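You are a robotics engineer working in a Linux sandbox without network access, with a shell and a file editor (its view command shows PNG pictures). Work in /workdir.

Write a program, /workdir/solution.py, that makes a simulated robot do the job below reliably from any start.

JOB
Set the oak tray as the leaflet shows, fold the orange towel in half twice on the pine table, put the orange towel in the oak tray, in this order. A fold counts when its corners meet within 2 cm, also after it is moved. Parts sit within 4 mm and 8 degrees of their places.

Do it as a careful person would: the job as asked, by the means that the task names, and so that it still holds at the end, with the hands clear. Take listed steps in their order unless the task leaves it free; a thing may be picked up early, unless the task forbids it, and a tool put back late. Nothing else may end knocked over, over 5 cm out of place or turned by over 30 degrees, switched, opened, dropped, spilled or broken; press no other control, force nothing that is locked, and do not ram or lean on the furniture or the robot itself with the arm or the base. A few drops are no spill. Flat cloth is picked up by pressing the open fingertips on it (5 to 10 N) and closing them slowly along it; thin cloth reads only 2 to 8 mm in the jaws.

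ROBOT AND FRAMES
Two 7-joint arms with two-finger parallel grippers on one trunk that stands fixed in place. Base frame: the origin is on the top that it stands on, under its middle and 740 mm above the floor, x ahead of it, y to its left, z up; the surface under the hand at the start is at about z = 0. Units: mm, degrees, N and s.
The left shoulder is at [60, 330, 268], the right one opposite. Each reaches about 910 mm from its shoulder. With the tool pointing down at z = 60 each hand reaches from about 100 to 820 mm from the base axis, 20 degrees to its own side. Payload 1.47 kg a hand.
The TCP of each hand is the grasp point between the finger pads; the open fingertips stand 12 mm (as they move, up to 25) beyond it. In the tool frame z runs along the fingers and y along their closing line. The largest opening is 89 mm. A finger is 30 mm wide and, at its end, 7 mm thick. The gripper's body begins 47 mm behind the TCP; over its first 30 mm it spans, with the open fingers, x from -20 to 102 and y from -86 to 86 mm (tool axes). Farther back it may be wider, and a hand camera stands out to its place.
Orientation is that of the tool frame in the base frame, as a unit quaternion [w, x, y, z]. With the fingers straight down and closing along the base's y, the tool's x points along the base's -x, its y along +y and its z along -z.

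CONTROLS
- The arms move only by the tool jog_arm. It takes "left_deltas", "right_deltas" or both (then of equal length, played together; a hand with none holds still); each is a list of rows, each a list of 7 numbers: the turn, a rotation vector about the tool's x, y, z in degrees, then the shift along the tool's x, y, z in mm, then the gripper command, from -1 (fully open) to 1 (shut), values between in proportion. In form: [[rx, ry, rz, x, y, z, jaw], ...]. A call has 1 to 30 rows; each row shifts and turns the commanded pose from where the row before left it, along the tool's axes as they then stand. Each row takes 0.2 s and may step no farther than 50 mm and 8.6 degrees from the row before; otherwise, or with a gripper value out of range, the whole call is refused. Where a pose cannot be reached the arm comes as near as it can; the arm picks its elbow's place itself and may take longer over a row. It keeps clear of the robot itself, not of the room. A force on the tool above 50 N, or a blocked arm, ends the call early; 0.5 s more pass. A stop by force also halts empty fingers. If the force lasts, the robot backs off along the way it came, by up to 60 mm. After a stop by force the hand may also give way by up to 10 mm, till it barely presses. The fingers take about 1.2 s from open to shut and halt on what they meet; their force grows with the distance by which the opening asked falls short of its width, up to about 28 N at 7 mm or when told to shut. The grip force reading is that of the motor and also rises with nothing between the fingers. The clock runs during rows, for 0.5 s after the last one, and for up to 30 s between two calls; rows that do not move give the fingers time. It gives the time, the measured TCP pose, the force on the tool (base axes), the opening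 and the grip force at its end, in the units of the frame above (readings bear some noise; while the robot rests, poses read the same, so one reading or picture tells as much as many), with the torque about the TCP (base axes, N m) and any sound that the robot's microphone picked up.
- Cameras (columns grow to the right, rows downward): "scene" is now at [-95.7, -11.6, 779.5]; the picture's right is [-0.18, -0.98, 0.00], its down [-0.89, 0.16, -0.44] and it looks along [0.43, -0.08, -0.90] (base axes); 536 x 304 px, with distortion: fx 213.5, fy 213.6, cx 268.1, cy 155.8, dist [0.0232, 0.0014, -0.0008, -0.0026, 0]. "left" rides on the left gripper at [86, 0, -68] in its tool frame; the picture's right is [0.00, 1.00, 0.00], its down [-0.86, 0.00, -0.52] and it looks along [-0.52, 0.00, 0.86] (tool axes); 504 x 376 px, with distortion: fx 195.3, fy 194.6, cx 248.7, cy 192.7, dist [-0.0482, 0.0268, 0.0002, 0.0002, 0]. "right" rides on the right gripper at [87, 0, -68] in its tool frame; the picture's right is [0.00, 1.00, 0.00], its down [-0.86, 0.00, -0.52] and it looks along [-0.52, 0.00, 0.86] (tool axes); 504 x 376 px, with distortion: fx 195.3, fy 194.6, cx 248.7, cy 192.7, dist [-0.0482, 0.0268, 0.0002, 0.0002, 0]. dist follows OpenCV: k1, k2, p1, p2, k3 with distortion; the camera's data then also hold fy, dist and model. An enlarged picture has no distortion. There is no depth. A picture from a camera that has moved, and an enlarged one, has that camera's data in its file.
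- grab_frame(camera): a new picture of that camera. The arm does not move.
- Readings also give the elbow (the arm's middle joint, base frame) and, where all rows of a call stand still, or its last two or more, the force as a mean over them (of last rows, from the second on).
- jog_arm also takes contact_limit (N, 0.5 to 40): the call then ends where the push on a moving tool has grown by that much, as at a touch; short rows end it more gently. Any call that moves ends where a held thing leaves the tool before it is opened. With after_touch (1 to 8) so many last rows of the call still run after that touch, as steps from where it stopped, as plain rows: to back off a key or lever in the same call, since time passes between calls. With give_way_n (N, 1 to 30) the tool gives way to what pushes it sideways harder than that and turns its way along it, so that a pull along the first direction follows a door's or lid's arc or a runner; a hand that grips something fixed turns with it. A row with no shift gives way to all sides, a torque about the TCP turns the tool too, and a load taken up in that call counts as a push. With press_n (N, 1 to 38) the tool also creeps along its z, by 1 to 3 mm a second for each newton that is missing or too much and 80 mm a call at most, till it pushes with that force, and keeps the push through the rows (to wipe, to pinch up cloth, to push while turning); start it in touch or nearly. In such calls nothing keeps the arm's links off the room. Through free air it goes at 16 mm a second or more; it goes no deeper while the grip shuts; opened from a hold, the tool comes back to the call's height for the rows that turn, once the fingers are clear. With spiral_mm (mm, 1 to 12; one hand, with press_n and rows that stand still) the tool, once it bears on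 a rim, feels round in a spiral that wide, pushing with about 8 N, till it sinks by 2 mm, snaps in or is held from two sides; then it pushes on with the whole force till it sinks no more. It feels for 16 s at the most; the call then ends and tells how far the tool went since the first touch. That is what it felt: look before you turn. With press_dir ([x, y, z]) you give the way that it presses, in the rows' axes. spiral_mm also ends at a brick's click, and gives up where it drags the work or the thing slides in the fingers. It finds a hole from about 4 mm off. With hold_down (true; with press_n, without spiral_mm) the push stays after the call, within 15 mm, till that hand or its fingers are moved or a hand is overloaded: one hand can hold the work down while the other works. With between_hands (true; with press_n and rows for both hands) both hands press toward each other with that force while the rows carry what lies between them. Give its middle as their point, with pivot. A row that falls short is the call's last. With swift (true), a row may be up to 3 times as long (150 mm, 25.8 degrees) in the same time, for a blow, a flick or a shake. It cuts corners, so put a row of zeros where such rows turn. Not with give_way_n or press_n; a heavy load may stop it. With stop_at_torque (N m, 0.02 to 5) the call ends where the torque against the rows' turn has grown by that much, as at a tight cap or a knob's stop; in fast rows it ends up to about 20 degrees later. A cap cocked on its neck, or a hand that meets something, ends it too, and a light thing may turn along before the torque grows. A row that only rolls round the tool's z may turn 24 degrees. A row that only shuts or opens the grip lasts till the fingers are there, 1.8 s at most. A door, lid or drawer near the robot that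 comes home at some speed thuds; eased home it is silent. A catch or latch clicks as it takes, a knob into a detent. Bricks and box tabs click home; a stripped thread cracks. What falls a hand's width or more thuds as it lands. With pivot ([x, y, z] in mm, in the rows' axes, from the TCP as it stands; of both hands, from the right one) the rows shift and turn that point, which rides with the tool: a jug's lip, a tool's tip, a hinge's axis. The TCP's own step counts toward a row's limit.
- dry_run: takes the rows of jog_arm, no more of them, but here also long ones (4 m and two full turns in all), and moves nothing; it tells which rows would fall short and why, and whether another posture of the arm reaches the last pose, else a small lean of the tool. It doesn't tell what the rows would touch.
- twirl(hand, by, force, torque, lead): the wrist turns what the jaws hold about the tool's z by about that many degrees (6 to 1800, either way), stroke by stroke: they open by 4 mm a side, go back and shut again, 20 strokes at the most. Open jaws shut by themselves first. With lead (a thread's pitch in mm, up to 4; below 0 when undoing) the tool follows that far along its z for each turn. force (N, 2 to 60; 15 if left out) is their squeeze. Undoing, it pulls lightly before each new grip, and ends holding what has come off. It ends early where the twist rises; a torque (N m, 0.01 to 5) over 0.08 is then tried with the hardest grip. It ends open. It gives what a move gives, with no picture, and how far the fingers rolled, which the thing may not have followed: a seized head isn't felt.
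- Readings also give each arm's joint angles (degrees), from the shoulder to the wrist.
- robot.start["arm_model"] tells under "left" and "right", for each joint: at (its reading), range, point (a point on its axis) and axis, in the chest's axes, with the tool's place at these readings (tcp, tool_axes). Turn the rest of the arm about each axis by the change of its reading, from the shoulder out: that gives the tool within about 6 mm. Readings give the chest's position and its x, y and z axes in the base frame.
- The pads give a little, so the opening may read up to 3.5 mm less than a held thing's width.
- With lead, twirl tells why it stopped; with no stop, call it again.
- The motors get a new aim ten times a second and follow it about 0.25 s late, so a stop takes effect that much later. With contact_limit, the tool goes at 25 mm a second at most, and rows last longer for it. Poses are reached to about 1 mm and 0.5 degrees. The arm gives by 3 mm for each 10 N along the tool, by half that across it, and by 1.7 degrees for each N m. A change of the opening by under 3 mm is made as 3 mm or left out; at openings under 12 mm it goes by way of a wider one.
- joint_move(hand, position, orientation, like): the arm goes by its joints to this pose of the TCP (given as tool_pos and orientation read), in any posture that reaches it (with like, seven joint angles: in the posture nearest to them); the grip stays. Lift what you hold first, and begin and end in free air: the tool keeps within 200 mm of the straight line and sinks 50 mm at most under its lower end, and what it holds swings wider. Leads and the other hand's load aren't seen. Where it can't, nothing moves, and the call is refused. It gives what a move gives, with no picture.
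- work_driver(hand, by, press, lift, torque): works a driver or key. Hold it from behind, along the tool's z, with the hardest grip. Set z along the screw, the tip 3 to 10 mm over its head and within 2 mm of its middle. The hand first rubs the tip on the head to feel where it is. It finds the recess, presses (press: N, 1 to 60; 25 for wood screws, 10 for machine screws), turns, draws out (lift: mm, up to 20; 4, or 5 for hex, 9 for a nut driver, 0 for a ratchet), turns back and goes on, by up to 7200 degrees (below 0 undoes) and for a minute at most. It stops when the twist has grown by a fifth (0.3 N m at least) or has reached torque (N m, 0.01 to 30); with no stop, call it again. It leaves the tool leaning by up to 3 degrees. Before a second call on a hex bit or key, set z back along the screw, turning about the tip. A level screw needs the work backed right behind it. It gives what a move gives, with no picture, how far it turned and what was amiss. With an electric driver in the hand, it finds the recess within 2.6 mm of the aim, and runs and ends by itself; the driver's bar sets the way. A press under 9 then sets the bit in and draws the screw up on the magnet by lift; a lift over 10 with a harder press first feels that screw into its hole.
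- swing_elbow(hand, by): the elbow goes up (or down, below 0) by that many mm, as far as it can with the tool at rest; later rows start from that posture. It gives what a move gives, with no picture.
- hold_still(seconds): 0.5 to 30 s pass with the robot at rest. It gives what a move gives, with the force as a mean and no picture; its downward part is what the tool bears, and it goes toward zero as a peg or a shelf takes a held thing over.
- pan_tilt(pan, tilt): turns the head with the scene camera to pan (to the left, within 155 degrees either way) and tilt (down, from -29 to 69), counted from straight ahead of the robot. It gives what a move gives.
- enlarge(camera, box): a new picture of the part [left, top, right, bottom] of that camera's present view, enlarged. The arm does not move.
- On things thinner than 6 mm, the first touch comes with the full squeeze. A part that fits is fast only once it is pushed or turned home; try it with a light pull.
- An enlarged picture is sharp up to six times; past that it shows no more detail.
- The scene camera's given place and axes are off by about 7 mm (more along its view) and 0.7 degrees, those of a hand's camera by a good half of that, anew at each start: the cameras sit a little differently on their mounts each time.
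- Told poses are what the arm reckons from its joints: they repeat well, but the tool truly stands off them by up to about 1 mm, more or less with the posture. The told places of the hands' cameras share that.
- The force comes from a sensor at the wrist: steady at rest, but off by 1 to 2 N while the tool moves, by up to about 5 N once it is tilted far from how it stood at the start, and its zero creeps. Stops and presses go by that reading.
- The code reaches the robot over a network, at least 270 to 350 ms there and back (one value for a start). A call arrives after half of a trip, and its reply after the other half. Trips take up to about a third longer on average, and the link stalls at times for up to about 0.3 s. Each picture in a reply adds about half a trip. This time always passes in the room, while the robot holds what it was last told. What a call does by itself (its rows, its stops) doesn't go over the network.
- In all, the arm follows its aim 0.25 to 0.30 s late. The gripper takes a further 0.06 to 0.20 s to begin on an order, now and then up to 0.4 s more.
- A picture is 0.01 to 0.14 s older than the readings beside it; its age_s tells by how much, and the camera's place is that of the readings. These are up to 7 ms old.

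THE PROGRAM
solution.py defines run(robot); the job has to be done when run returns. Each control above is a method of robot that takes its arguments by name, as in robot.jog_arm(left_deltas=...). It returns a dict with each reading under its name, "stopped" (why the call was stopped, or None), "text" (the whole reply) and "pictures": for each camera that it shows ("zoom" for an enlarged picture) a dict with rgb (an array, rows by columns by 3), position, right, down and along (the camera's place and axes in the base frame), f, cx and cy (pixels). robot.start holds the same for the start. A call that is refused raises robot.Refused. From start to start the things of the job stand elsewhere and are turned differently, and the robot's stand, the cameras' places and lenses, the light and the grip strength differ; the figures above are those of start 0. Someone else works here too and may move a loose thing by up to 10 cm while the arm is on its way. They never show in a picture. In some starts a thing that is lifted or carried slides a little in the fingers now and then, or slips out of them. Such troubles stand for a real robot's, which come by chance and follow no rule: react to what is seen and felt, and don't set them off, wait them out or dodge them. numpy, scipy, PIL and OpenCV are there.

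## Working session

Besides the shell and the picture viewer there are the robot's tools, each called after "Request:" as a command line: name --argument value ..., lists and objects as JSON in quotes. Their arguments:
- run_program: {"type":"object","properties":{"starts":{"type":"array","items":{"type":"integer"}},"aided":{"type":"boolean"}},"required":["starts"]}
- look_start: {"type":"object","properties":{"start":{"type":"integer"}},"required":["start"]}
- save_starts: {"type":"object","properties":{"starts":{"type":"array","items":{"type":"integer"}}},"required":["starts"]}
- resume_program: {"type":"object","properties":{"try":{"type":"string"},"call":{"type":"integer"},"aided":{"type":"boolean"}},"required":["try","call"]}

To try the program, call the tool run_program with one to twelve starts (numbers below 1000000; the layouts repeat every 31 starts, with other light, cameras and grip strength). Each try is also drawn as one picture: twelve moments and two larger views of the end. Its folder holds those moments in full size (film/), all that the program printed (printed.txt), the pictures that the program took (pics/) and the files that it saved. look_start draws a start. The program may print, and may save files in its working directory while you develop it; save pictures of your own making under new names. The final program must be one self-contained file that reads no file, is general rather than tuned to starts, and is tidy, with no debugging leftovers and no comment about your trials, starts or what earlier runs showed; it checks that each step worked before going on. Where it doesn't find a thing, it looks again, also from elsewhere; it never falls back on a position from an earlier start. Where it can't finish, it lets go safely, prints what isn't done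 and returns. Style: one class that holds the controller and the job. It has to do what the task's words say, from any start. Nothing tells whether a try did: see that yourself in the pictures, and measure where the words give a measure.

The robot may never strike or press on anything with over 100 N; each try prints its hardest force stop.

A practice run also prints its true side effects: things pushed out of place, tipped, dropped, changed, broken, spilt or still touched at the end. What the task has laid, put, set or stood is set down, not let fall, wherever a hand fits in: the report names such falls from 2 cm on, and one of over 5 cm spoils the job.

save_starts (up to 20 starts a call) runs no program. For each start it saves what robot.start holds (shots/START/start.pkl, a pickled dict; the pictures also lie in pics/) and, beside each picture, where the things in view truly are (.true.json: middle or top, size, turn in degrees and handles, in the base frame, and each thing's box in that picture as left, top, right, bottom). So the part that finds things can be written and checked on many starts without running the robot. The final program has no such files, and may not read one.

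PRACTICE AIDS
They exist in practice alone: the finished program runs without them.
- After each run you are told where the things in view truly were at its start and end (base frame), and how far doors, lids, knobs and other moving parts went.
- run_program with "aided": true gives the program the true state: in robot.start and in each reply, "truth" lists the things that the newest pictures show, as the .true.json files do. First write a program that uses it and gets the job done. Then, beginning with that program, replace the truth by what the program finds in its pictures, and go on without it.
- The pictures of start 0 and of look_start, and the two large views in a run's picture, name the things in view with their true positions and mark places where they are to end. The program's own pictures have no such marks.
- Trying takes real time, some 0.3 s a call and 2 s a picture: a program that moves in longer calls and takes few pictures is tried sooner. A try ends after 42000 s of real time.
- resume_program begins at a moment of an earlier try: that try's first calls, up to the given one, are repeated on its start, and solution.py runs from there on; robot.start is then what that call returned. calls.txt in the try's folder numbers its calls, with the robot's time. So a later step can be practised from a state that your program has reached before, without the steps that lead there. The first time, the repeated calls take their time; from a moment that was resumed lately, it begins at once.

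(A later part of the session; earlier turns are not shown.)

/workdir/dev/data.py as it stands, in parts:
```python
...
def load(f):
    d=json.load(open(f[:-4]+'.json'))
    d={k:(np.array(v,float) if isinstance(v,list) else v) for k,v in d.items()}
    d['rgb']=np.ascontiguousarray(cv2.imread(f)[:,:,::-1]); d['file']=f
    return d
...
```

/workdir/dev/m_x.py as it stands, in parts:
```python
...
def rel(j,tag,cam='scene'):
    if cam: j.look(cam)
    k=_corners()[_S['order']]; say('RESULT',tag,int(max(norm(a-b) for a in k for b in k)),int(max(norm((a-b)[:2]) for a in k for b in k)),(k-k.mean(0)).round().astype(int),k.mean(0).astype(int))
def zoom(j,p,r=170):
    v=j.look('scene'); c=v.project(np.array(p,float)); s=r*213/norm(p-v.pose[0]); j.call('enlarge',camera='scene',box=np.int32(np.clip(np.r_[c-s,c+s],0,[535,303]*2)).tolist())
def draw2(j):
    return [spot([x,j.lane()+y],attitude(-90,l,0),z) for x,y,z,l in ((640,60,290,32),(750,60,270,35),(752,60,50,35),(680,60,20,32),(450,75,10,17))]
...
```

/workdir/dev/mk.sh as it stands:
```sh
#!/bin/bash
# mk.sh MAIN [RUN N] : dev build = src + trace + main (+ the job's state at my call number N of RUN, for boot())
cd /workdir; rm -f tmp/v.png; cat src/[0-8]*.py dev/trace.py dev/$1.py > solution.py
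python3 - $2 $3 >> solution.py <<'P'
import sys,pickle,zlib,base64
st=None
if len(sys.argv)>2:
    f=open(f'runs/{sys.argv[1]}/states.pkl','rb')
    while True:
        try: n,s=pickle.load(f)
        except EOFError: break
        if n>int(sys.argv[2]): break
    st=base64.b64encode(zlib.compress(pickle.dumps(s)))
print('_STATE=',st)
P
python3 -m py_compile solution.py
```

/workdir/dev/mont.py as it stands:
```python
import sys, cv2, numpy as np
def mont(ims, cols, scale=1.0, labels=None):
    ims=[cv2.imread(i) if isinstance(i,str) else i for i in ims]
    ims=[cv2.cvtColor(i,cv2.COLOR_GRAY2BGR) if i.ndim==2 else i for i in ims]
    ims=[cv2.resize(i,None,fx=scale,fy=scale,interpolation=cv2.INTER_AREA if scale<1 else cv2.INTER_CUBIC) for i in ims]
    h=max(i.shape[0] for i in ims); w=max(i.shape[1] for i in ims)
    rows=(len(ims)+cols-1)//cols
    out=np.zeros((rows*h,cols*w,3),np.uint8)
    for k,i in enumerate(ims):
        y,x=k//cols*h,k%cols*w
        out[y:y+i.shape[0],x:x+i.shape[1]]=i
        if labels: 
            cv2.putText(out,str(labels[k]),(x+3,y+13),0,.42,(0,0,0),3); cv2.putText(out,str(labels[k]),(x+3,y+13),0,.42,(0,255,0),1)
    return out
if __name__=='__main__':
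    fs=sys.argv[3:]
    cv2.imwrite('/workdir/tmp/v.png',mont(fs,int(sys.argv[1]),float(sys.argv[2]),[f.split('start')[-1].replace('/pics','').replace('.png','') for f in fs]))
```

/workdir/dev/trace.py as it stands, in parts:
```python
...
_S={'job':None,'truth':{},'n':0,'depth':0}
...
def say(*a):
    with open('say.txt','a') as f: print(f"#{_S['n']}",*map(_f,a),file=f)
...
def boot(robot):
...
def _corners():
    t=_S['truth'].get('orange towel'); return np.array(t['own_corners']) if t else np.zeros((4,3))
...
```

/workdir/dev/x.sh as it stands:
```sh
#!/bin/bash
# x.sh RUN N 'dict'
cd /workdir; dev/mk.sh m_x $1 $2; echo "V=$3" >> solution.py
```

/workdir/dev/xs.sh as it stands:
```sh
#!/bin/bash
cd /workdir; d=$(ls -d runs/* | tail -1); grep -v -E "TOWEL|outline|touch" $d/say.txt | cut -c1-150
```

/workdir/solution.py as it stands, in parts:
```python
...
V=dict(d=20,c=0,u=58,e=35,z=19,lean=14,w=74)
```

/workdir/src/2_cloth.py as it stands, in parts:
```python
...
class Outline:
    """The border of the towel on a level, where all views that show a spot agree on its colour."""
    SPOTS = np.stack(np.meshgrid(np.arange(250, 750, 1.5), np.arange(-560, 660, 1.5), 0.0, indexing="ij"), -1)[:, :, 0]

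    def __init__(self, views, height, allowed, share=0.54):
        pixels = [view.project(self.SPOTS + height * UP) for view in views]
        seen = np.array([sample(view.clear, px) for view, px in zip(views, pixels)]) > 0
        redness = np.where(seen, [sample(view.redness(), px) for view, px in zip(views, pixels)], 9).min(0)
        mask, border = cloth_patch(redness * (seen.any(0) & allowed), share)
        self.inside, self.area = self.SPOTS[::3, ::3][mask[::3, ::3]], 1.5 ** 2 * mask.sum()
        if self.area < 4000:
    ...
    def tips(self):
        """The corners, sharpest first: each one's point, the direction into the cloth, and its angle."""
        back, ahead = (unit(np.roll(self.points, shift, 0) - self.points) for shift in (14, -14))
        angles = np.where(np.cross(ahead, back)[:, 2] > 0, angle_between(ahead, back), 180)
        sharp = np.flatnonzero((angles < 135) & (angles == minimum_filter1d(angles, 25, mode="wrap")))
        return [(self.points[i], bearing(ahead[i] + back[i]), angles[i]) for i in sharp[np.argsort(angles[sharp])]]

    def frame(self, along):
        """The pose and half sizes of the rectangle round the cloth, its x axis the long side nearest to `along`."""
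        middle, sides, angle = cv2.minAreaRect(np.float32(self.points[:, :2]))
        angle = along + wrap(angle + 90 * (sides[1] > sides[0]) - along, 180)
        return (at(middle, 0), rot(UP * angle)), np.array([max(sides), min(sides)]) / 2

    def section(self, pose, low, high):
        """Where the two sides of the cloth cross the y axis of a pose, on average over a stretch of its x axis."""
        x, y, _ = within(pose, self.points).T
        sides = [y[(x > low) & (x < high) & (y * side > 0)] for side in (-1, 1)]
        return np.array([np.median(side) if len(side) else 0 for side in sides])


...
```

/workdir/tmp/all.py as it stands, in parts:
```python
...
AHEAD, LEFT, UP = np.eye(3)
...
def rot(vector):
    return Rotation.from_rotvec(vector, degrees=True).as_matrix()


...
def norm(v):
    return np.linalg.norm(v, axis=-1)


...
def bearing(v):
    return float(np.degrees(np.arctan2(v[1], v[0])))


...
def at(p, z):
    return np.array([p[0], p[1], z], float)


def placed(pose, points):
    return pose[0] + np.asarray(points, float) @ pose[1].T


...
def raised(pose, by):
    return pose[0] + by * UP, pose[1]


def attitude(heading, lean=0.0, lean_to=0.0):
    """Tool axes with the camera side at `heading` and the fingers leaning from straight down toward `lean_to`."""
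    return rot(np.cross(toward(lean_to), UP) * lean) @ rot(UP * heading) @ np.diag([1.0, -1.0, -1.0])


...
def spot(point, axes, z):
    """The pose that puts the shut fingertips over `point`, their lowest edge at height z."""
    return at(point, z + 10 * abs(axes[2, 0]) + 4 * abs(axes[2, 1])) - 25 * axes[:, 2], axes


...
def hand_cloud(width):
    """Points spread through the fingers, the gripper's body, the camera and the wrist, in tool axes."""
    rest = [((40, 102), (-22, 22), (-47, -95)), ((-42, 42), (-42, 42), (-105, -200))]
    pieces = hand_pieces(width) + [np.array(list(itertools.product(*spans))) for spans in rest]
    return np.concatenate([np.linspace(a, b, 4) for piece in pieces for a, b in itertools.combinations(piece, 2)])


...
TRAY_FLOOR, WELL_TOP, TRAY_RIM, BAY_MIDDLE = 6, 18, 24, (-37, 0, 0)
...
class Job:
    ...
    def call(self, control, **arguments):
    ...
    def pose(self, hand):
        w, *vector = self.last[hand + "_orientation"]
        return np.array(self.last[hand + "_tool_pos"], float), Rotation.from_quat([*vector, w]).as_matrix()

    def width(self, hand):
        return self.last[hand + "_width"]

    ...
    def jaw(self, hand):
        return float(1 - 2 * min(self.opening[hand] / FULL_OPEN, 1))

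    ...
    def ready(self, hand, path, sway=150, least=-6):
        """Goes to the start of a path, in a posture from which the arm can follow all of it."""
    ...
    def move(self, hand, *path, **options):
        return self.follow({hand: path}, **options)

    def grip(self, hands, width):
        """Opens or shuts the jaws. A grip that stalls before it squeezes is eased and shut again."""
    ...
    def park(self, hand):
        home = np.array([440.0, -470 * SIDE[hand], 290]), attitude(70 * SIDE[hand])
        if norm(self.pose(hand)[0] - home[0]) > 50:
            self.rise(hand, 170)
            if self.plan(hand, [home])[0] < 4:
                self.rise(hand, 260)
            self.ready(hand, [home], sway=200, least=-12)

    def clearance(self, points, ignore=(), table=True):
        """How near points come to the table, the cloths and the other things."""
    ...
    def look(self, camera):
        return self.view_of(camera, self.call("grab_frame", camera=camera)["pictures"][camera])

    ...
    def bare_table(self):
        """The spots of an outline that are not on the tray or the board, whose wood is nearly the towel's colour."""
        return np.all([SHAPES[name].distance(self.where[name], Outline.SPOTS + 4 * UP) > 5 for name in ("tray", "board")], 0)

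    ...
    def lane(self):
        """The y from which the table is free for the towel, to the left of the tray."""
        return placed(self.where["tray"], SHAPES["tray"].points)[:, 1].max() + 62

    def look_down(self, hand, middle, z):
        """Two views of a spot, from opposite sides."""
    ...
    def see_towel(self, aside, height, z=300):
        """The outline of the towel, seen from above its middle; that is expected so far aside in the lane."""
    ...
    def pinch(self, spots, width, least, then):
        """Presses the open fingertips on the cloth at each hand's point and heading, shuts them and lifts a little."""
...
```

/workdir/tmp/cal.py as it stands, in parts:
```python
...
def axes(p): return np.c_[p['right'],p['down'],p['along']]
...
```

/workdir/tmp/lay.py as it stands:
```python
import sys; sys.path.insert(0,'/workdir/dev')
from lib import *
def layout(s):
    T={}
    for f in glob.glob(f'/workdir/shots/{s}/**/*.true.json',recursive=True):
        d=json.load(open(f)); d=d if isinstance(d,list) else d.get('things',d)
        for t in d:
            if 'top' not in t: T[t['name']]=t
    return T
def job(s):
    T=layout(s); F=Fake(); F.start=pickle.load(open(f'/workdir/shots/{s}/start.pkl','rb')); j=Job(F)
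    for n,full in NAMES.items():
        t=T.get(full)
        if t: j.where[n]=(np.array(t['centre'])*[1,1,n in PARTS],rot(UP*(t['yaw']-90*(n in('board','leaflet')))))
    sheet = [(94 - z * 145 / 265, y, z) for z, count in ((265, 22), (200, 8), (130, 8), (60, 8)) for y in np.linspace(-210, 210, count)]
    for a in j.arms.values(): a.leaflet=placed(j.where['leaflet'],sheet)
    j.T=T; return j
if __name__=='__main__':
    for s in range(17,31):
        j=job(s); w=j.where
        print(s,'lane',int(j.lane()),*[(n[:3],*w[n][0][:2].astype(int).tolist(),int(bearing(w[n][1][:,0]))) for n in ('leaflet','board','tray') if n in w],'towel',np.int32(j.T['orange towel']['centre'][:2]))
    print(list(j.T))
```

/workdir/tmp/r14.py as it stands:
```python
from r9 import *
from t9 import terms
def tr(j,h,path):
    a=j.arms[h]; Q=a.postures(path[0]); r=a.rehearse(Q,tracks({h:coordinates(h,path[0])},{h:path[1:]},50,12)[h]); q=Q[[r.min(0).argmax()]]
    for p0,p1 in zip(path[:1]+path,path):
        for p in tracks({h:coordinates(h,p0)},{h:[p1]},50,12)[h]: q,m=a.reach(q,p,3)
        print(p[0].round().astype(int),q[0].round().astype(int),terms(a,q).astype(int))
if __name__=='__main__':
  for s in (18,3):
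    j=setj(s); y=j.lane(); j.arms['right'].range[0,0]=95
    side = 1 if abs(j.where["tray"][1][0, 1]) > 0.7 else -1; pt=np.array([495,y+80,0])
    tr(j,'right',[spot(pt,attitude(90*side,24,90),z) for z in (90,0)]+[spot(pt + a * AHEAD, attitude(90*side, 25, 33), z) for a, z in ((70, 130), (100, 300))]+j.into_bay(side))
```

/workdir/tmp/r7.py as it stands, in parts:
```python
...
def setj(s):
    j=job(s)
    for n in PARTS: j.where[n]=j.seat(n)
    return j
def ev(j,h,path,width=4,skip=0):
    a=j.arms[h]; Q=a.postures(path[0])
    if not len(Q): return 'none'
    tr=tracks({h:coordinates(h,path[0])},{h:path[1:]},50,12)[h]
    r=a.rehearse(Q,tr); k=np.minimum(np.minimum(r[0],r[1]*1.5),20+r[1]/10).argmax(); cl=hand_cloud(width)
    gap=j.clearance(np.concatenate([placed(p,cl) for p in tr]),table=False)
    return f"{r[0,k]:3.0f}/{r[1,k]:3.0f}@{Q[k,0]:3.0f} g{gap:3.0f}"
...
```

Request:
resume_program --try "043_start2" --call 429 --aided true

```text
start 2: the program ran to its end; ended at 1029 s after 22 calls; force stops 0; side effects: none; picture: runs/058_start2/film.png
truly, at the start (base frame, mm): oak tray middle [577.0, -214.0, 12.0], turned 90.0 degrees; teal miniature middle [405.0, -7.0, 36.0], turned -28.0 degrees; pink miniature middle [334.0, 48.0, 44.0], turned -136.0 degrees; yellow miniature middle [345.0, -65.0, 44.0], turned 90.0 degrees; stoneware crock middle [345.0, -130.0, 31.0], turned 90.0 degrees; wide cork middle [345.0, -200.0, 19.0], turned 90.0 degrees; china dish middle [312.0, -352.0, 20.0], turned -139.0 degrees; olive soap tablet middle [329.0, -261.0, 19.0], turned 117.0 degrees; orange towel middle [642.0, 143.0, 20.0], its own corners [[635.0, 215.0, 3.0], [526.0, 124.0, 15.0], [714.0, 82.0, 3.0], [720.0, 192.0, 3.0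]], 31% lying open; pine table top [340.0, -110.0, 0.0], turned -90.0 degrees; oak tray top [577.0, -252.0, 6.0], turned 90.0 degrees; oak tray leaflet middle [172.0, -58.0, 133.0], turned 91.0 degrees; toiletries board middle [345.0, -150.0, 4.0], turned 90.0 degrees
truly, at the end (base frame, mm): oak tray middle [577.0, -214.0, 12.0], turned 90.0 degrees; teal miniature middle [549.0, -123.0, 42.0], turned -29.0 degrees; pink miniature middle [364.0, 26.0, 44.0], turned -140.0 degrees; yellow miniature middle [367.0, -87.0, 44.0], turned 86.0 degrees; stoneware crock middle [363.0, -153.0, 31.0], turned 86.0 degrees; wide cork middle [359.0, -222.0, 19.0], turned 86.0 degrees; china dish middle [315.0, -372.0, 20.0], turned -143.0 degrees; olive soap tablet middle [339.0, -282.0, 19.0], turned 113.0 degrees; orange towel middle [526.0, 92.0, 12.0], its own corners [[609.0, 24.0, 14.0], [610.0, 17.0, 8.0], [602.0, 16.0, 3.0], [611.0, 18.0, 20.0]], 25% lying open; pine table top [340.0, -110.0, 0.0], turned -90.0 degrees; oak tray top [577.0, -252.0, 6.0], turned 90.0 degrees; yellow t-shirt middle [606.0, -542.0, 31.0], its own corners (two of the hem, then the upper outer ends) [[574.0, -553.0, 9.0], [600.0, -560.0, 1.0], [664.0, -628.0, 1.0], [579.0, -442.0, 2.0]], the middle of its top edge [649.0, -525.0, 2.0], 22% lying open; toiletries board middle [362.0, -173.0, 4.0], turned 86.0 degrees
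```

```bash
cd /workdir; dev/xs.sh; python3 dev/mont.py 4 .8 $(ls runs/058_start2/pics/*{zoom,right}.png | awk -F/ '$4>"485"' | sort); python3 - <<'P'
import json
for s in range(31):
    for t in json.load(open(f'/workdir/shots/{s}/pics/000_scene.true.json'))['things'] if isinstance(json.load(open(f'/workdir/shots/{s}/pics/000_scene.true.json')),dict) else json.load(open(f'/workdir/shots/{s}/pics/000_scene.true.json')):
        if t['name']=='pine table': print(s,t['top'],t.get('size'),t['yaw'],end=' | ')
P
```

```text
#12 grip [l,9.9,27.3]
#21 RESULT fold2 19 10 [[2,-2,-3],[-6,-3,-8],[3,-1,9],[1,5,3]] [608,18,11]
#21 d [2.8,-1.4,2.6,-3.3] 128
#22 TIGHT right -17.0 ([594,55,117] y83 t166)
#22 SETBACK the right arm has no room for that
0 [340.0, -110.0, 0.0] [1180.0, 780.0] -90.0 | 1 [340.0, -60.0, 0.0] [1180.0, 780.0] -90.0 | 2 [340.0, -110.0, 0.0] [1180.0, 780.0] -90.0 | 3 [340.0, -110.0, 0.0] [1180.0, 780.0] -90.0 | 4 [340.0, -10.0, 0.0] [1180.0, 780.0] -90.0 | 5 [340.0, -10.0, 0.0] [1180.0, 780.0] -90.0 | 6 [340.0, -10.0, 0.0] [1180.0, 780.0] -90.0 | 7 [340.0, -10.0, 0.0] [1180.0, 780.0] -90.0 | 8 [340.0, -10.0, 0.0] [1180.0, 780.0] -90.0 | 9 [340.0, -110.0, 0.0] [1180.0, 780.0] -90.0 | 10 [340.0, -60.0, 0.0] [1180.0, 780.0] -90.0 | 11 [340.0, -60.0, 0.0] [1180.0, 780.0] -90.0 | 12 [340.0, -10.0, 0.0] [1180.0, 780.0] -90.0 | 13 [340.0, -60.0, 0.0] [1180.0, 780.0] -90.0 | 14 [340.0, -10.0, 0.0] [1180.0, 780.0] -90.0 | 15 [340.0, -60.0, 0.0] [1180.0, 780.0] -90.0 | 16 [340.0, -110.0, 0.0] [1180.0, 780.0] -90.0 | 17 [340.0, -10.0, 0.0] [1180.0, 780.0] -90.0 | 18 [340.0, -10.0, 0.0] [1180.0, 780.0] -90.0 | 19 [340.0, -10.0, 0.0] [1180.0, 780.0] -90.0 | 20 [340.0, -10.0, 0.0] [1180.0, 780.0] -90.0 | 21 [340.0, -10.0, 0.0] [1180.0, 780.0] -90.0 | 22 [340.0, -10.0, 0.0] [1180.0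, 780.0] -90.0 | 23 [340.0, -110.0, 0.0] [1180.0, 780.0] -90.0 | 24 [340.0, -10.0, 0.0] [1180.0, 780.0] -90.0 | 25 [340.0, -10.0, 0.0] [1180.0, 780.0] -90.0 | 26 [340.0, -110.0, 0.0] [1180.0, 780.0] -90.0 | 27 [340.0, -10.0, 0.0] [1180.0, 780.0] -90.0 | 28 [340.0, -10.0, 0.0] [1180.0, 780.0] -90.0 | 29 [340.0, -10.0, 0.0] [1180.0, 780.0] -90.0 | 30 [340.0, -60.0, 0.0] [1180.0, 780.0] -90.0 | ls: cannot access 'runs/058_start2/pics/*zoom.png': No such file or directory
Traceback (most recent call last):
  File "/workdir/dev/mont.py", line 17, in <module>
    cv2.imwrite('/workdir/tmp/v.png',mont(fs,int(sys.argv[1]),float(sys.argv[2]),[f.split('start')[-1].replace('/pics','').replace('.png','') for f in fs]))
                                     ~~~~^^^^^^^^^^^^^^^^^^^^^^^^^^^^^^^^^^^^^^^^^^^^^^^^^^^^^^^^^^^^^^^^^^^^^^^^^^^^^^^^^^^^^^^^^^^^^^^^^^^^^^^^^^^^^^^^^^
  File "/workdir/dev/mont.py", line 6, in mont
    h=max(i.shape[0] for i in ims); w=max(i.shape[1] for i in ims)
ValueError: max() iterable argument is empty
```

View /workdir/tmp/v.png

```text
The path /workdir/tmp/v.png does not exist. Please provide a valid path.
```

```bash
cd /workdir; cat tmp/sim.py tmp/r7.py | head -70; cat tmp/r15.py | head -30
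```

```text
from r7 import *
def setq(j,h,q):
    tcp,tool=j.arms[h].forward(q)[:2]; x,y,z,w=Rotation.from_matrix(tool[0]).as_quat()
    j.last=dict(j.last,**{h+'_joint angles':q[0].tolist(),h+'_tool_pos':tcp[0].tolist(),h+'_orientation':[w,x,y,z]})
def go(j,h,path,n=None,sway=150):
    r,legs=j.plan(h,path,sway)
    if len(legs): setq(j,h,legs[-1:])
    q=j.joints(h); q0=q[0].copy()
    for p in tracks({h:j.here(h)},{h:path[:n]},40,8)[h]: q,_=j.arms[h].reach(q,p,3)
    setq(j,h,q); return f"{r:3.0f} L{len(legs)} {q0[0]:3.0f},{q0[1]:3.0f}"
def pin(j,h,pt,hd,then):
    P=[[raised(p,90),p,raised(p,90),*then] for p in [spot(pt,attitude(hd,l,hd),0) for l in (0,12,-12,24,-24)]]
    return go(j,h,max(P,key=lambda p:min(j.plan(h,p)[0],6)))
def park(j,h):
    go(j,h,[(at(j.pose(h)[0],170),j.pose(h)[1])]); return go(j,h,[(np.array([440.,-470*SIDE[h],290]),attitude(70*SIDE[h]))])
if __name__=='__main__':
  for s in (26,7,29,5,18,17):
    j=setj(s); y=j.lane(); h='right'; setq(j,h,np.array([[16,-16,-31,121,-9,73,-82.]])); tail=np.array([520,max(y+60,40)-50,150])
    o=[go(j,h,[(at(tail-150*SIDEWAYS[:,2],190),SIDEWAYS),(tail,SIDEWAYS),j.diagonal(0)[h][0]])]
    D=j.over_edge(h,y,45,280,450)
    o+=[go(j,h,j.diagonal(0)[h]+D,5,50)]; go(j,h,D[:1]); o+=[go(j,h,D,None,60),park(j,h)]
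    o+=[pin(j,h,[575,y+15],90,j.over_edge(h,y+15,90,140,480))]; park(j,h)
    side = 1 if abs(j.where["tray"][1][0, 1]) > 0.7 else -1; pt=np.array([495,y+80,0])
    o+=[pin(j,h,pt,90*side,[spot(pt + sh, attitude(90*side, 28, 50), sh[2]) for sh in ([55, 0, 130], [70, -50, 280])]+j.into_bay(side))]
    print(s,int(y),*o,sep=' | ')
from lay import *
def setj(s):
    j=job(s)
    for n in PARTS: j.where[n]=j.seat(n)
    return j
def ev(j,h,path,width=4,skip=0):
    a=j.arms[h]; Q=a.postures(path[0])
    if not len(Q): return 'none'
    tr=tracks({h:coordinates(h,path[0])},{h:path[1:]},50,12)[h]
    r=a.rehearse(Q,tr); k=np.minimum(np.minimum(r[0],r[1]*1.5),20+r[1]/10).argmax(); cl=hand_cloud(width)
    gap=j.clearance(np.concatenate([placed(p,cl) for p in tr]),table=False)
    return f"{r[0,k]:3.0f}/{r[1,k]:3.0f}@{Q[k,0]:3.0f} g{gap:3.0f}"
if __name__=='__main__':
  for s in (26,2,7,21,5,18,17):
    j=setj(s); y=j.lane(); tail=np.array([525,y+60,150]); out=[]
    for lean,to,e in ((50,30,15),(50,40,15),(55,36,15),(45,36,15)):
        path=[(tail-130*SIDEWAYS[:,2],SIDEWAYS),(tail,SIDEWAYS)]+[spot([x,y],attitude(70,l,to),z) for x,z,l in ((470,330,30),(420,262,25),(600,205,40),(700,110,lean-5),(715,25,lean-5))]
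        path+=[spot([x,y],attitude(45,l,to),z) for x,z,l in ((640,330,lean-5),(748,300,lean),(748,50,lean),(680,20,lean-8),(450,10,e))]
        out.append(ev(j,'right',path))
    print(s,int(y),*out,sep=' | ')
from r14 import *
def why(j,hand,path,k=5):
    arm,now=j.arms[hand],j.joints(hand); Q=arm.postures(path[0]); r=arm.rehearse(Q,tracks({hand:coordinates(hand,path[0])},{hand:path[1:]},50,12)[hand])
    start,end=j.pose(hand),path[0]; corners=np.r_[np.concatenate(hand_pieces(j.width(hand))),[[102,0,-47]]]
    floor=min(placed(start,corners)[:,2].min(),placed(end,corners)[:,2].min(),120)-25; T=[]
    for share in np.linspace(.1,.9,7):
        b=now+share*(Q-now); tcp,tool=arm.forward(b)[:2]
        T.append([arm.room(b)+4,160-norm(tcp-start[0]-share*(end[0]-start[0])),tcp[:,2]+(tool[:,2]@corners.T).min(1)-floor,tcp[:,2]-min(start[0][2],end[0][2])+45])
    T=np.min(T,0); print('now',np.int32(now[0]),j.plan(hand,path)[0])
    for i in np.argsort(-r.min(0))[:k*2:2]: print(np.int32(Q[i]),np.int32(r[:,i]),np.int32(T[:,i]))
if __name__=='__main__':
  for s,n in ((15,47),(29,133),(17,76)):
    j=job_at(Run(f'041_start{s}'),n); j.arms['right'].range[1,1]=0; tail=np.array([520,j.lane()+60,150])
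    P=[(at(tail-150*SIDEWAYS[:,2],190),SIDEWAYS),(tail,SIDEWAYS),j.diagonal(0)['right'][0]]; why(j,'right',P)
  tr(j,'right',P)
```

```bash
cd /workdir; cat > tmp/r20.py <<'P'
from r7 import *
def jaws(along,lean,rise):
    return rot(UP*along)@rot(LEFT*-rise)@attitude(0,lean,90)
if __name__=='__main__':
  C=((0,45,0),(-20,48,0),(-35,48,0),(0,45,20),(-20,48,15),(-30,50,15),(-45,50,0))
  print(C)
  for s in (26,2,7,29,5,18,17):
    j=setj(s); y=j.lane()
    for dy in (0,40):
      print(s,int(y+dy),*[ev(j,'right',[(np.array([752,y+dy,z])-25*jaws(*c)[:,2],jaws(*c)) for z in (60,0,60)])[:-5] for c in C],sep=' | ')
P
PYTHONPATH=tmp:dev python3 tmp/r20.py
```

```text
Traceback (most recent call last):
  File "/workdir/tmp/r20.py", line 1, in <module>
    from r7 import *
  File "/workdir/tmp/r7.py", line 1, in <module>
    from lay import *
  File "/workdir/tmp/lay.py", line 2, in <module>
    from lib import *
  File "/workdir/dev/lib.py", line 3, in <module>
    from data import *
  File "/workdir/dev/data.py", line 3, in <module>
    import numpy as np, cv2
ModuleNotFoundError: No module named 'cv2'
```

```bash
cd /workdir; python3 tmp/r20.py
```

```text
((0, 45, 0), (-20, 48, 0), (-35, 48, 0), (0, 45, 20), (-20, 48, 15), (-30, 50, 15), (-45, 50, 0))
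26 | -73 |  36/ 17@157 |  24/ 20@152 |  42/  5@170 |  23/ 21@152 |  36/  7@168 |  29/ -1@173 |  35/ -6@175
26 | -33 |  35/ 11@162 |  22/ 15@158 |  42/  1@174 |  23/ 15@158 |  36/  3@171 | -28/  0@152 | -17/ -2@156
2 | -16 |  13/  8@164 |  18/ 14@160 |   0/ -1@162 |  18/ 14@159 |  12/  1@173 | -28/  1@155 | -16/ -1@158
2 | 23 |   5/  0@172 |  14/  8@165 |  -1/ -1@170 |  14/  9@165 |  10/ -1@173 | -26/  1@161 | -14/ -1@165
7 | 12 |  18/  3@169 |  15/ 10@163 |  -0/ -1@168 |  15/ 10@163 |  18/ -1@172 | -26/  1@159 | -14/ -1@163
7 | 52 |  |   9/  6@168 |  -3/ -1@175 |   9/  6@167 |  -1/ -1@174 | -25/  2@165 | -14/  1@169
29 | 40 |  |  12/  7@167 |  -2/ -1@173 |  12/  7@166 |  10/ -1@175 | -25/  2@164 | -14/  0@167
29 | 80 |  |   5/  2@171 | -14/  3@169 |   5/  3@170 | -15/ -1@174 | -25/  2@170 | -14/ -1@172
5 | 55 |  |   9/  5@168 |  -4/ -2@175 |   9/  5@168 |  -1/ -1@175 | -25/  2@166 | -14/  2@169
5 | 95 |  |   5/ -0@173 | -14/  1@172 |   5/ -0@173 | -22/  3@170 | -25/ -0@172 | -14/ -2@174
18 | 70 |  |   6/  4@169 |  -9/ -2@175 |   6/  4@169 |  -9/ -2@175 | -25/  3@168 | -14/  1@170
18 | 110 |  |  -1/ -0@173 | -14/ -2@174 |  -1/ -1@173 | -21/ -0@173 | -25/ -2@174 | -15/ -3@175
17 | 79 |  |   5/  3@170 | -11/ -2@175 |   5/  3@170 | -14/ -2@175 | -25/  2@170 | -14/ -0@172
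17 | 119 |  |  -2/ -2@174 | -15/ -2@175 |  -3/ -2@174 | -21/ -2@174 | -26/ -3@174 | -16/  1@172
```

```bash
cd /workdir; python3 - <<'P'
s=open('dev/m_x_corner.py').read()
i=s.index('def draw2')
s=s[:i]+'''def draw2(j,end):
    return [spot([x,j.lane()+V.get('Y',70)],attitude(-90,l,0),z) for x,z,l in ((640,290,32),(750,270,35),(752,50,35),(680,20,32),(end,10,22))]
def jaws(along,lean,rise): return rot(UP*along)@rot(LEFT*-rise)@attitude(0,lean,90)
def tips_at(p,axes): return np.array(p,float)-25*axes[:,2],axes
@guarded
def run(robot):
    j=boot(robot); y=j.lane(); o=j.see_towel(195,8); k=_corners(); _S['order']=sorted(range(4),key=lambda i:(k[i,1]>k[:,1].mean(),k[i,2]*(1 if k[i,1]<k[:,1].mean() else -1)))
    frame,(length,breadth)=o.frame(90); across=frame[0],frame[1]@rot(UP*-90)
    mid=o.section(across,-.8*breadth,.8*breadth).mean(); far=-o.section(frame,-30,30)[0]
    point=placed(across,[far-V['d'],mid,10]); path=draw2(j,V['end'])
    j.pinch({'left':(point,bearing(across[1][:,0]))},65,6,{'left':path})
    j.move('left',raised(j.pose('left'),170),*path,step=25)
    j.grip(['left'],40); p,a=j.pose('left'); j.move('left',(p-50*a[:,2]-8*AHEAD,a),(at(p,170),a),step=25)
    o=j.see_towel(100,12,200); rel(j,'fold2',0)
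    tip=min(o.tips(),key=lambda t:norm(t[0]-[720,y+20,0]))[0]; frame,(length,b)=o.frame(0)
    nose=placed(frame,[-length-11,0,0]); a=attitude(0); path=[spot(nose+d*AHEAD,a,z) for d,z in ((-15,90),(-15,-3),(V['out']-tip[0],-3),(V['out']-tip[0]-15,0),(V['out']-tip[0]-15,150))]
    j.opening['left']=70; j.ready('left',path); j.move('left',path[1],step=25); j.move('left',*path[2:4],step=6); j.move('left',path[4])
    o=Outline(j.look_down('left',np.array([630,y+80,0]),200),12,j.bare_table()); rel(j,'pushed',0); j.cloth=o.inside; j.park('left')
    K=_corners().mean(0); G=jaws(*V['G']); P=np.array([V['x'],K[1]+V['e'],0]); B=placed(j.where['tray'],BAY_MIDDLE)*[1,1,0]+[80,V['e']-62,0]
    way=[tips_at(P+d,G) for d in ([0,-V['e'],90],[0,-V['e'],V['z']],[0,0,V['z']])]
    carry=[tips_at(P+[-25,0,80],jaws(0,48,25)),tips_at(P+[-130,0,190],jaws(15,52,50)),tips_at(P+[-190,-20,310],attitude(70,65,70)),tips_at(B+[-150,0,310],attitude(85,65,85))]
    lay=[tips_at(B+[-240,0,225],attitude(85,65,85)),tips_at(B+[-170,0,180],jaws(20,52,50)),tips_at(B+[-70,0,100],jaws(0,46,25)),tips_at(B+[0,0,42],jaws(0,42,0))]
    j.opening['right']=V['w']; j.ready('right',way+carry+lay,least=-10); say('gap',j.clearance(placed(way[1],hand_cloud(V['w'])),table=False))
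    j.move('right',*way[1:],contact_limit=6); j.look('right')
    j.call('jog_arm',right_deltas=[[0,0,0,*((12-V['z'])/7*UP@G).tolist(),float(x)] for x in np.linspace(j.jaw('right'),1,7)]); j.grip(['right'],0); j.look('right'); rel(j,'gripped',0)
    j.move('right',*carry,step=25); rel(j,'hang'); zoom(j,j.pose('right')[0]-100*UP)
    j.move('right',*lay[:2],step=20); zoom(j,j.pose('right')[0]-80*UP)
    j.move('right',*lay[2:],step=20); rel(j,'laid'); zoom(j,j.pose('right')[0]-80*AHEAD)
    j.grip(['right'],30); p,a=j.pose('right'); j.move('right',(p+[30,-10,10],a),(p+[35,-20,150],a),step=15)
    W=j.look_down('right',placed(j.where['tray'],BAY_MIDDLE),200); Outline(W,22,norm(Outline.SPOTS-j.where['tray'][0])<260,.72); rel(j,'end',0)
'''
open('dev/m_x.py','w').write(s)
P
sed -i 's/np.arange(250, 750, 1.5)/np.arange(250, 800, 1.5)/' src/2_cloth.py
dev/x.sh 043_start2 429 "dict(d=20,end=545,out=770,x=756,e=40,z=0,w=64,G=(-10,45,10))"
```

```text
(no output)
```

Request:
resume_program --try "043_start2" --call 429 --aided true

```text
start 2: the program ran to its end; ended at 1075 s after 43 calls; force stops 0; side effects: none; picture: runs/059_start2/film.png
truly, at the start (base frame, mm): oak tray middle [577.0, -214.0, 12.0], turned 90.0 degrees; teal miniature middle [405.0, -7.0, 36.0], turned -28.0 degrees; pink miniature middle [334.0, 48.0, 44.0], turned -136.0 degrees; yellow miniature middle [345.0, -65.0, 44.0], turned 90.0 degrees; stoneware crock middle [345.0, -130.0, 31.0], turned 90.0 degrees; wide cork middle [345.0, -200.0, 19.0], turned 90.0 degrees; china dish middle [312.0, -352.0, 20.0], turned -139.0 degrees; olive soap tablet middle [329.0, -261.0, 19.0], turned 117.0 degrees; orange towel middle [642.0, 143.0, 20.0], its own corners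 [[635.0, 215.0, 3.0], [526.0, 124.0, 15.0], [714.0, 82.0, 3.0], [720.0, 192.0, 3.0]], 31% lying open; pine table top [340.0, -110.0, 0.0], turned -90.0 degrees; oak tray top [577.0, -252.0, 6.0], turned 90.0 degrees; oak tray leaflet middle [172.0, -58.0, 133.0], turned 91.0 degrees; toiletries board middle [345.0, -150.0, 4.0], turned 90.0 degrees
truly, at the end (base frame, mm): oak tray middle [577.0, -214.0, 12.0], turned 90.0 degrees; pink miniature middle [364.0, 26.0, 44.0], turned -140.0 degrees; yellow miniature middle [367.0, -87.0, 44.0], turned 86.0 degrees; stoneware crock middle [363.0, -153.0, 31.0], turned 86.0 degrees; wide cork middle [359.0, -222.0, 19.0], turned 86.0 degrees; china dish middle [315.0, -372.0, 20.0], turned -143.0 degrees; olive soap tablet middle [339.0, -282.0, 19.0], turned 113.0 degrees; orange towel middle [522.0, -196.0, 30.0], its own corners [[534.0, -268.0, 9.0], [637.0, -94.0, 23.0], [634.0, -107.0, 21.0], [535.0, -346.0, 27.0]], 36% lying open; pine table top [340.0, -110.0, 0.0], turned -90.0 degrees; oak tray top [577.0, -252.0, 6.0], turned 90.0 degrees; toiletries board middle [362.0, -173.0, 4.0], turned 86.0 degrees; yellow t-shirt middle [606.0, -542.0, 31.0], its own corners (two of the hem, then the upper outer ends) [[574.0, -553.0, 9.0], [600.0, -560.0, 1.0], [664.0, -628.0, 1.0], [579.0, -442.0, 2.0]], the middle of its top edge [649.0, -525.0, 2.0], 22% lying open; oak tray leaflet middle [176.0, -60.0, 133.0], turned 92.0 degrees
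```

```bash
cd /workdir; dev/xs.sh; d=$(ls -d runs/* | tail -1); python3 dev/mont.py 4 .8 $(ls $d/pics/*{zoom,right}.png | awk -F/ '$4>"485"' | sort) $(ls $d/c*.jpg | tail -2)
```

```text
#12 grip [l,9.9,27.6]
#21 RESULT fold2 17 7 [[2,0,-3],[-5,-1,-8],[2,-3,8],[1,4,3]] [702,12,11]
#29 RESULT pushed 17 8 [[3,0,-3],[-5,-1,-8],[2,-3,8],[1,4,3]] [744,11,11]
#30 TIGHT right -4.2 ([750,-5.9,107] y-10 t134)
#33 gap -.32
#37 grip [r,2.4,28.1]
#38 RESULT gripped 24 8 [[2,-1,-5],[-5,-2,-9],[3,-1,14],[1,3,0]] [744,10,12]
#40 RESULT hang 357 227 [[51,99,-72],[48,85,-74],[-79,-88,204],[-20,-96,-57]] [586,-192,95]
#43 TEXT jog_arm [stopped in row 12 (right hand): the held thing left the tool; the commanded pose is now the measured one]
#43 SETBACK stopped in row 12 (right hand): the held thing left the tool; the commanded pose is now the measured one
```

View /workdir/tmp/v.png

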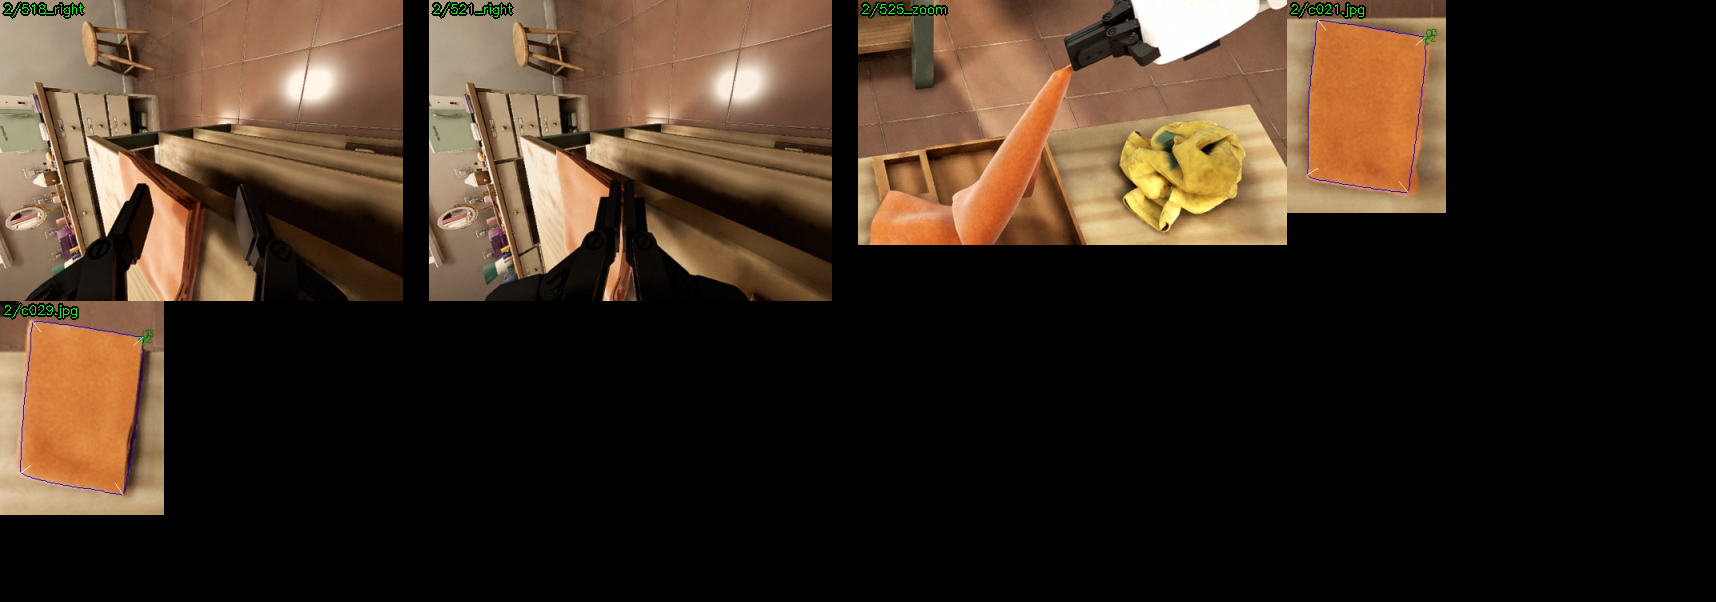

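```bash
cd /workdir; dev/x.sh 043_start2 429 "dict(d=20,end=545,out=795,x=755,e=40,z=0,w=64,G=(-14,46,10))"
```

```text
(no output)
```

Request:
resume_program --try "043_start2" --call 429 --aided true

```text
start 2: the program ran to its end; ended at 1095 s after 55 calls; force stops 0; side effects: none; picture: runs/060_start2/film.png
truly, at the start (base frame, mm): oak tray middle [577.0, -214.0, 12.0], turned 90.0 degrees; teal miniature middle [405.0, -7.0, 36.0], turned -28.0 degrees; pink miniature middle [334.0, 48.0, 44.0], turned -136.0 degrees; yellow miniature middle [345.0, -65.0, 44.0], turned 90.0 degrees; stoneware crock middle [345.0, -130.0, 31.0], turned 90.0 degrees; wide cork middle [345.0, -200.0, 19.0], turned 90.0 degrees; china dish middle [312.0, -352.0, 20.0], turned -139.0 degrees; olive soap tablet middle [329.0, -261.0, 19.0], turned 117.0 degrees; orange towel middle [642.0, 143.0, 20.0], its own corners [[635.0, 215.0, 3.0], [526.0, 124.0, 15.0], [714.0, 82.0, 3.0], [720.0, 192.0, 3.0]], 31% lying open; pine table top [340.0, -110.0, 0.0], turned -90.0 degrees; oak tray top [577.0, -252.0, 6.0], turned 90.0 degrees; oak tray leaflet middle [172.0, -58.0, 133.0], turned 91.0 degrees; toiletries board middle [345.0, -150.0, 4.0], turned 90.0 degrees
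truly, at the end (base frame, mm): oak tray middle [577.0, -214.0, 12.0], turned 90.0 degrees; teal miniature middle [549.0, -123.0, 42.0], turned -29.0 degrees; pink miniature middle [364.0, 26.0, 44.0], turned -140.0 degrees; yellow miniature middle [367.0, -87.0, 44.0], turned 86.0 degrees; stoneware crock middle [363.0, -153.0, 31.0], turned 86.0 degrees; wide cork middle [359.0, -222.0, 19.0], turned 86.0 degrees; china dish middle [315.0, -372.0, 20.0], turned -143.0 degrees; olive soap tablet middle [339.0, -282.0, 19.0], turned 113.0 degrees; orange towel middle [703.0, 90.0, 4.0], its own corners [[771.0, 29.0, -36.0], [766.0, 23.0, -40.0], [756.0, 20.0, -37.0], [779.0, 20.0, -29.0]], 23% lying open; pine table top [340.0, -110.0, 0.0], turned -90.0 degrees; oak tray top [577.0, -252.0, 6.0], turned 90.0 degrees; toiletries board middle [362.0, -173.0, 4.0], turned 86.0 degrees; yellow t-shirt middle [606.0, -542.0, 31.0], its own corners (two of the hem, then the upper outer ends) [[574.0, -553.0, 9.0], [600.0, -560.0, 1.0], [664.0, -628.0, 1.0], [579.0, -442.0, 2.0]], the middle of its top edge [649.0, -525.0, 2.0], 22% lying open; oak tray leaflet middle [176.0, -60.0, 133.0], turned 92.0 degrees
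```

```bash
cd /workdir; cat > dev/xv.sh <<'E'
#!/bin/bash
cd /workdir; dev/xs.sh; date; d=$(ls -d runs/* | tail -1); python3 dev/mont.py 4 .8 $(ls $d/pics/*{zoom,right}.png | awk -F/ -v n=${1:-485} '$4>n""' | sort)
E
chmod +x dev/xv.sh; dev/xv.sh
```

```text
#12 grip [l,9.6,27.7]
#21 RESULT fold2 17 8 [[3,0,-3],[-4,0,-8],[0,-4,9],[1,4,3]] [703,13,11]
#29 RESULT pushed 25 24 [[-2,0,-5],[-12,-3,-1],[12,-2,6],[3,5,-1]] [768,23,-35]
#30 TIGHT right -4.6 ([748,6.3,107] y-14 t133)
#33 gap 1.8
#37 grip [r,.00,23.0]
#38 RESULT gripped 24 23 [[-2,0,-4],[-12,-3,-2],[11,-3,6],[3,6,0]] [768,23,-35]
#40 RESULT hang 24 23 [[-2,0,-4],[-12,-3,-2],[11,-3,6],[3,6,0]] [768,23,-35]
#47 RESULT laid 24 23 [[-2,0,-4],[-12,-3,-2],[11,-3,6],[3,6,0]] [768,23,-35]
#55 RESULT end 24 23 [[-2,0,-4],[-12,-3,-2],[11,-3,6],[3,6,0]] [768,23,-35]
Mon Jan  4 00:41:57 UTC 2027
```

View /workdir/tmp/v.png

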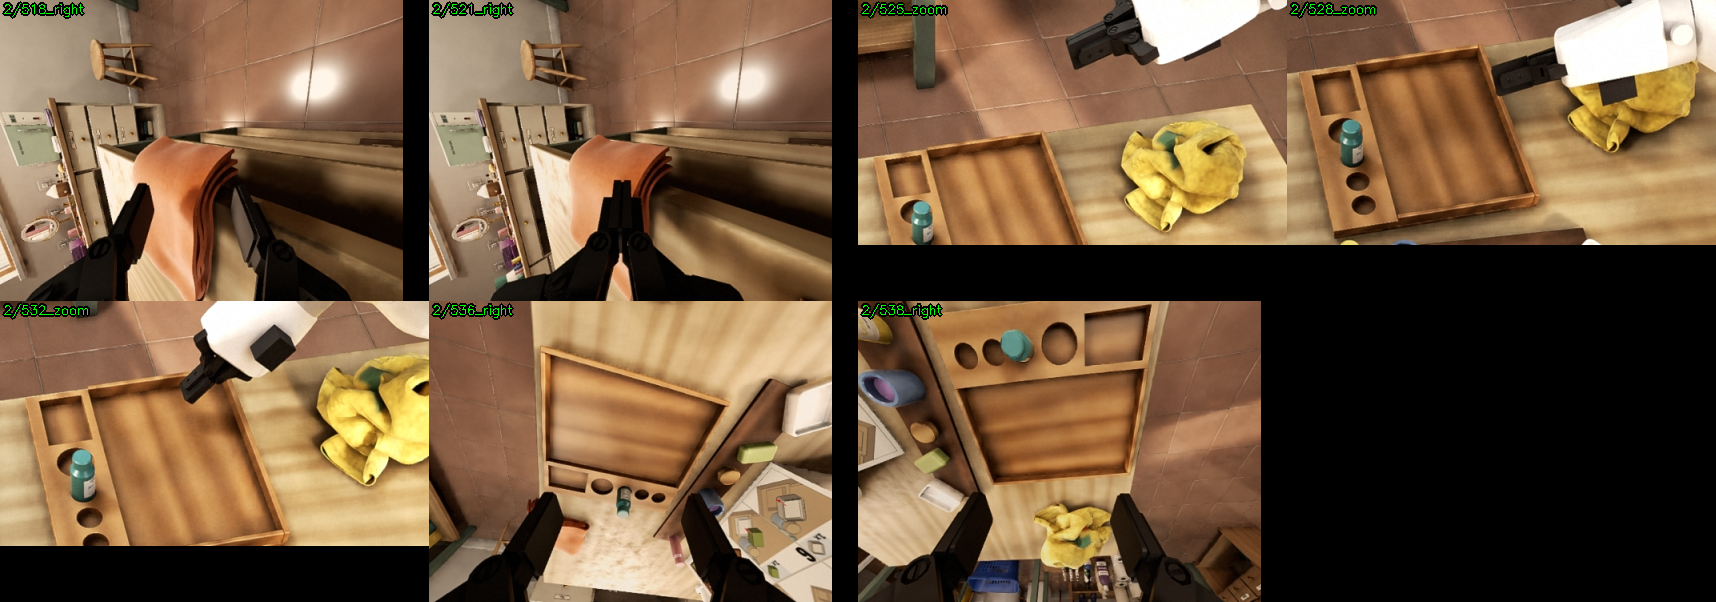

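```bash
cd /workdir; python3 - <<'P'
s=open('dev/m_x.py').read()
i=s.index("    nose=placed(frame,[-length-11"); k=s.index("    K=_corners().mean(0)")
s=s[:i]+'''    nose=placed(frame,[-length-11,0,0]); a=attitude(0)
    for _ in range(3):
        by=V['out']-tip[0]; say('tip',tip)
        if by<4: break
        path=[spot(nose+d*AHEAD,a,z) for d,z in ((-15,90),(-15,-3),(by,-3),(by-15,0),(by-15,150))]; nose=nose+by*AHEAD
        j.opening['left']=70; j.ready('left',path); j.move('left',path[1],step=25); j.move('left',*path[2:4],step=6); j.move('left',path[4])
        o=Outline(j.look_down('left',np.array([640,y+60,0]),200),10,j.bare_table()); rel(j,'pushed',0); j.cloth=o.inside; tip=min(o.tips(),key=lambda t:norm(t[0]-[760,y+20,0]))[0]
    j.park('left')
'''+s[k:]
s=s.replace("rel(j,'gripped',0)\n","rel(j,'gripped',0)\n    if j.width('right')<5: return\n")
open('dev/m_x.py','w').write(s)
P
dev/x.sh 043_start2 429 "dict(d=20,end=545,out=761,x=754,e=40,z=-4,w=68,G=(-14,46,10))"
```

```text
(no output)
```

Request:
resume_program --try "043_start2" --call 429 --aided true

```text
start 2: the program ran to its end; ended at 1084 s after 48 calls; force stops 0; side effects: wt towel is still touched; picture: runs/061_start2/film.png
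truly, at the start (base frame, mm): oak tray middle [577.0, -214.0, 12.0], turned 90.0 degrees; teal miniature middle [405.0, -7.0, 36.0], turned -28.0 degrees; pink miniature middle [334.0, 48.0, 44.0], turned -136.0 degrees; yellow miniature middle [345.0, -65.0, 44.0], turned 90.0 degrees; stoneware crock middle [345.0, -130.0, 31.0], turned 90.0 degrees; wide cork middle [345.0, -200.0, 19.0], turned 90.0 degrees; china dish middle [312.0, -352.0, 20.0], turned -139.0 degrees; olive soap tablet middle [329.0, -261.0, 19.0], turned 117.0 degrees; orange towel middle [642.0, 143.0, 20.0], its own corners [[635.0, 215.0, 3.0], [526.0, 124.0, 15.0], [714.0, 82.0, 3.0], [720.0, 192.0, 3.0]], 31% lying open; pine table top [340.0, -110.0, 0.0], turned -90.0 degrees; oak tray top [577.0, -252.0, 6.0], turned 90.0 degrees; oak tray leaflet middle [172.0, -58.0, 133.0], turned 91.0 degrees; toiletries board middle [345.0, -150.0, 4.0], turned 90.0 degrees
truly, at the end (base frame, mm): oak tray middle [577.0, -214.0, 12.0], turned 90.0 degrees; teal miniature middle [549.0, -123.0, 42.0], turned -29.0 degrees; pink miniature middle [364.0, 26.0, 44.0], turned -140.0 degrees; yellow miniature middle [367.0, -87.0, 44.0], turned 86.0 degrees; stoneware crock middle [363.0, -153.0, 31.0], turned 86.0 degrees; wide cork middle [359.0, -222.0, 19.0], turned 86.0 degrees; china dish middle [315.0, -372.0, 20.0], turned -143.0 degrees; olive soap tablet middle [339.0, -282.0, 19.0], turned 113.0 degrees; orange towel middle [682.0, 88.0, 10.0], its own corners [[769.0, 25.0, 0.0], [768.0, 20.0, -7.0], [759.0, 17.0, -8.0], [772.0, 17.0, 23.0]], 26% lying open; pine table top [340.0, -110.0, 0.0], turned -90.0 degrees; oak tray top [577.0, -252.0, 6.0], turned 90.0 degrees; toiletries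 board middle [362.0, -173.0, 4.0], turned 86.0 degrees
```

```bash
cd /workdir; dev/xv.sh
```

```text
#12 grip [l,9.9,27.3]
#21 RESULT fold2 17 9 [[3,0,-4],[-5,-2,-8],[1,-4,8],[2,5,2]] [702,12,10]
#21 tip [704,13.2,.00]
#25 TIGHT left 2.1 ([648,61,200] y67 t180)
#29 RESULT pushed 17 9 [[3,1,-4],[-5,-2,-8],[2,-3,8],[1,5,2]] [749,21,10]
#29 tip [752,21.1,.00]
#34 TIGHT left 2.3 ([648,61,200] y67 t180)
#39 RESULT pushed 20 12 [[2,0,-5],[-8,-2,-7],[4,-4,10],[2,6,1]] [766,20,-1]
#39 tip [769,18.2,.00]
#40 TIGHT right -4.4 ([747,3.8,107] y-14 t133)
#43 gap -1.4
#47 grip [r,1.9,27.9]
#48 RESULT gripped 33 13 [[1,0,-9],[-8,-3,-10],[5,-3,21],[2,5,-2]] [767,19,2]
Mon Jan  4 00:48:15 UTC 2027ls: cannot access 'runs/061_start2/pics/*zoom.png': No such file or directory
```

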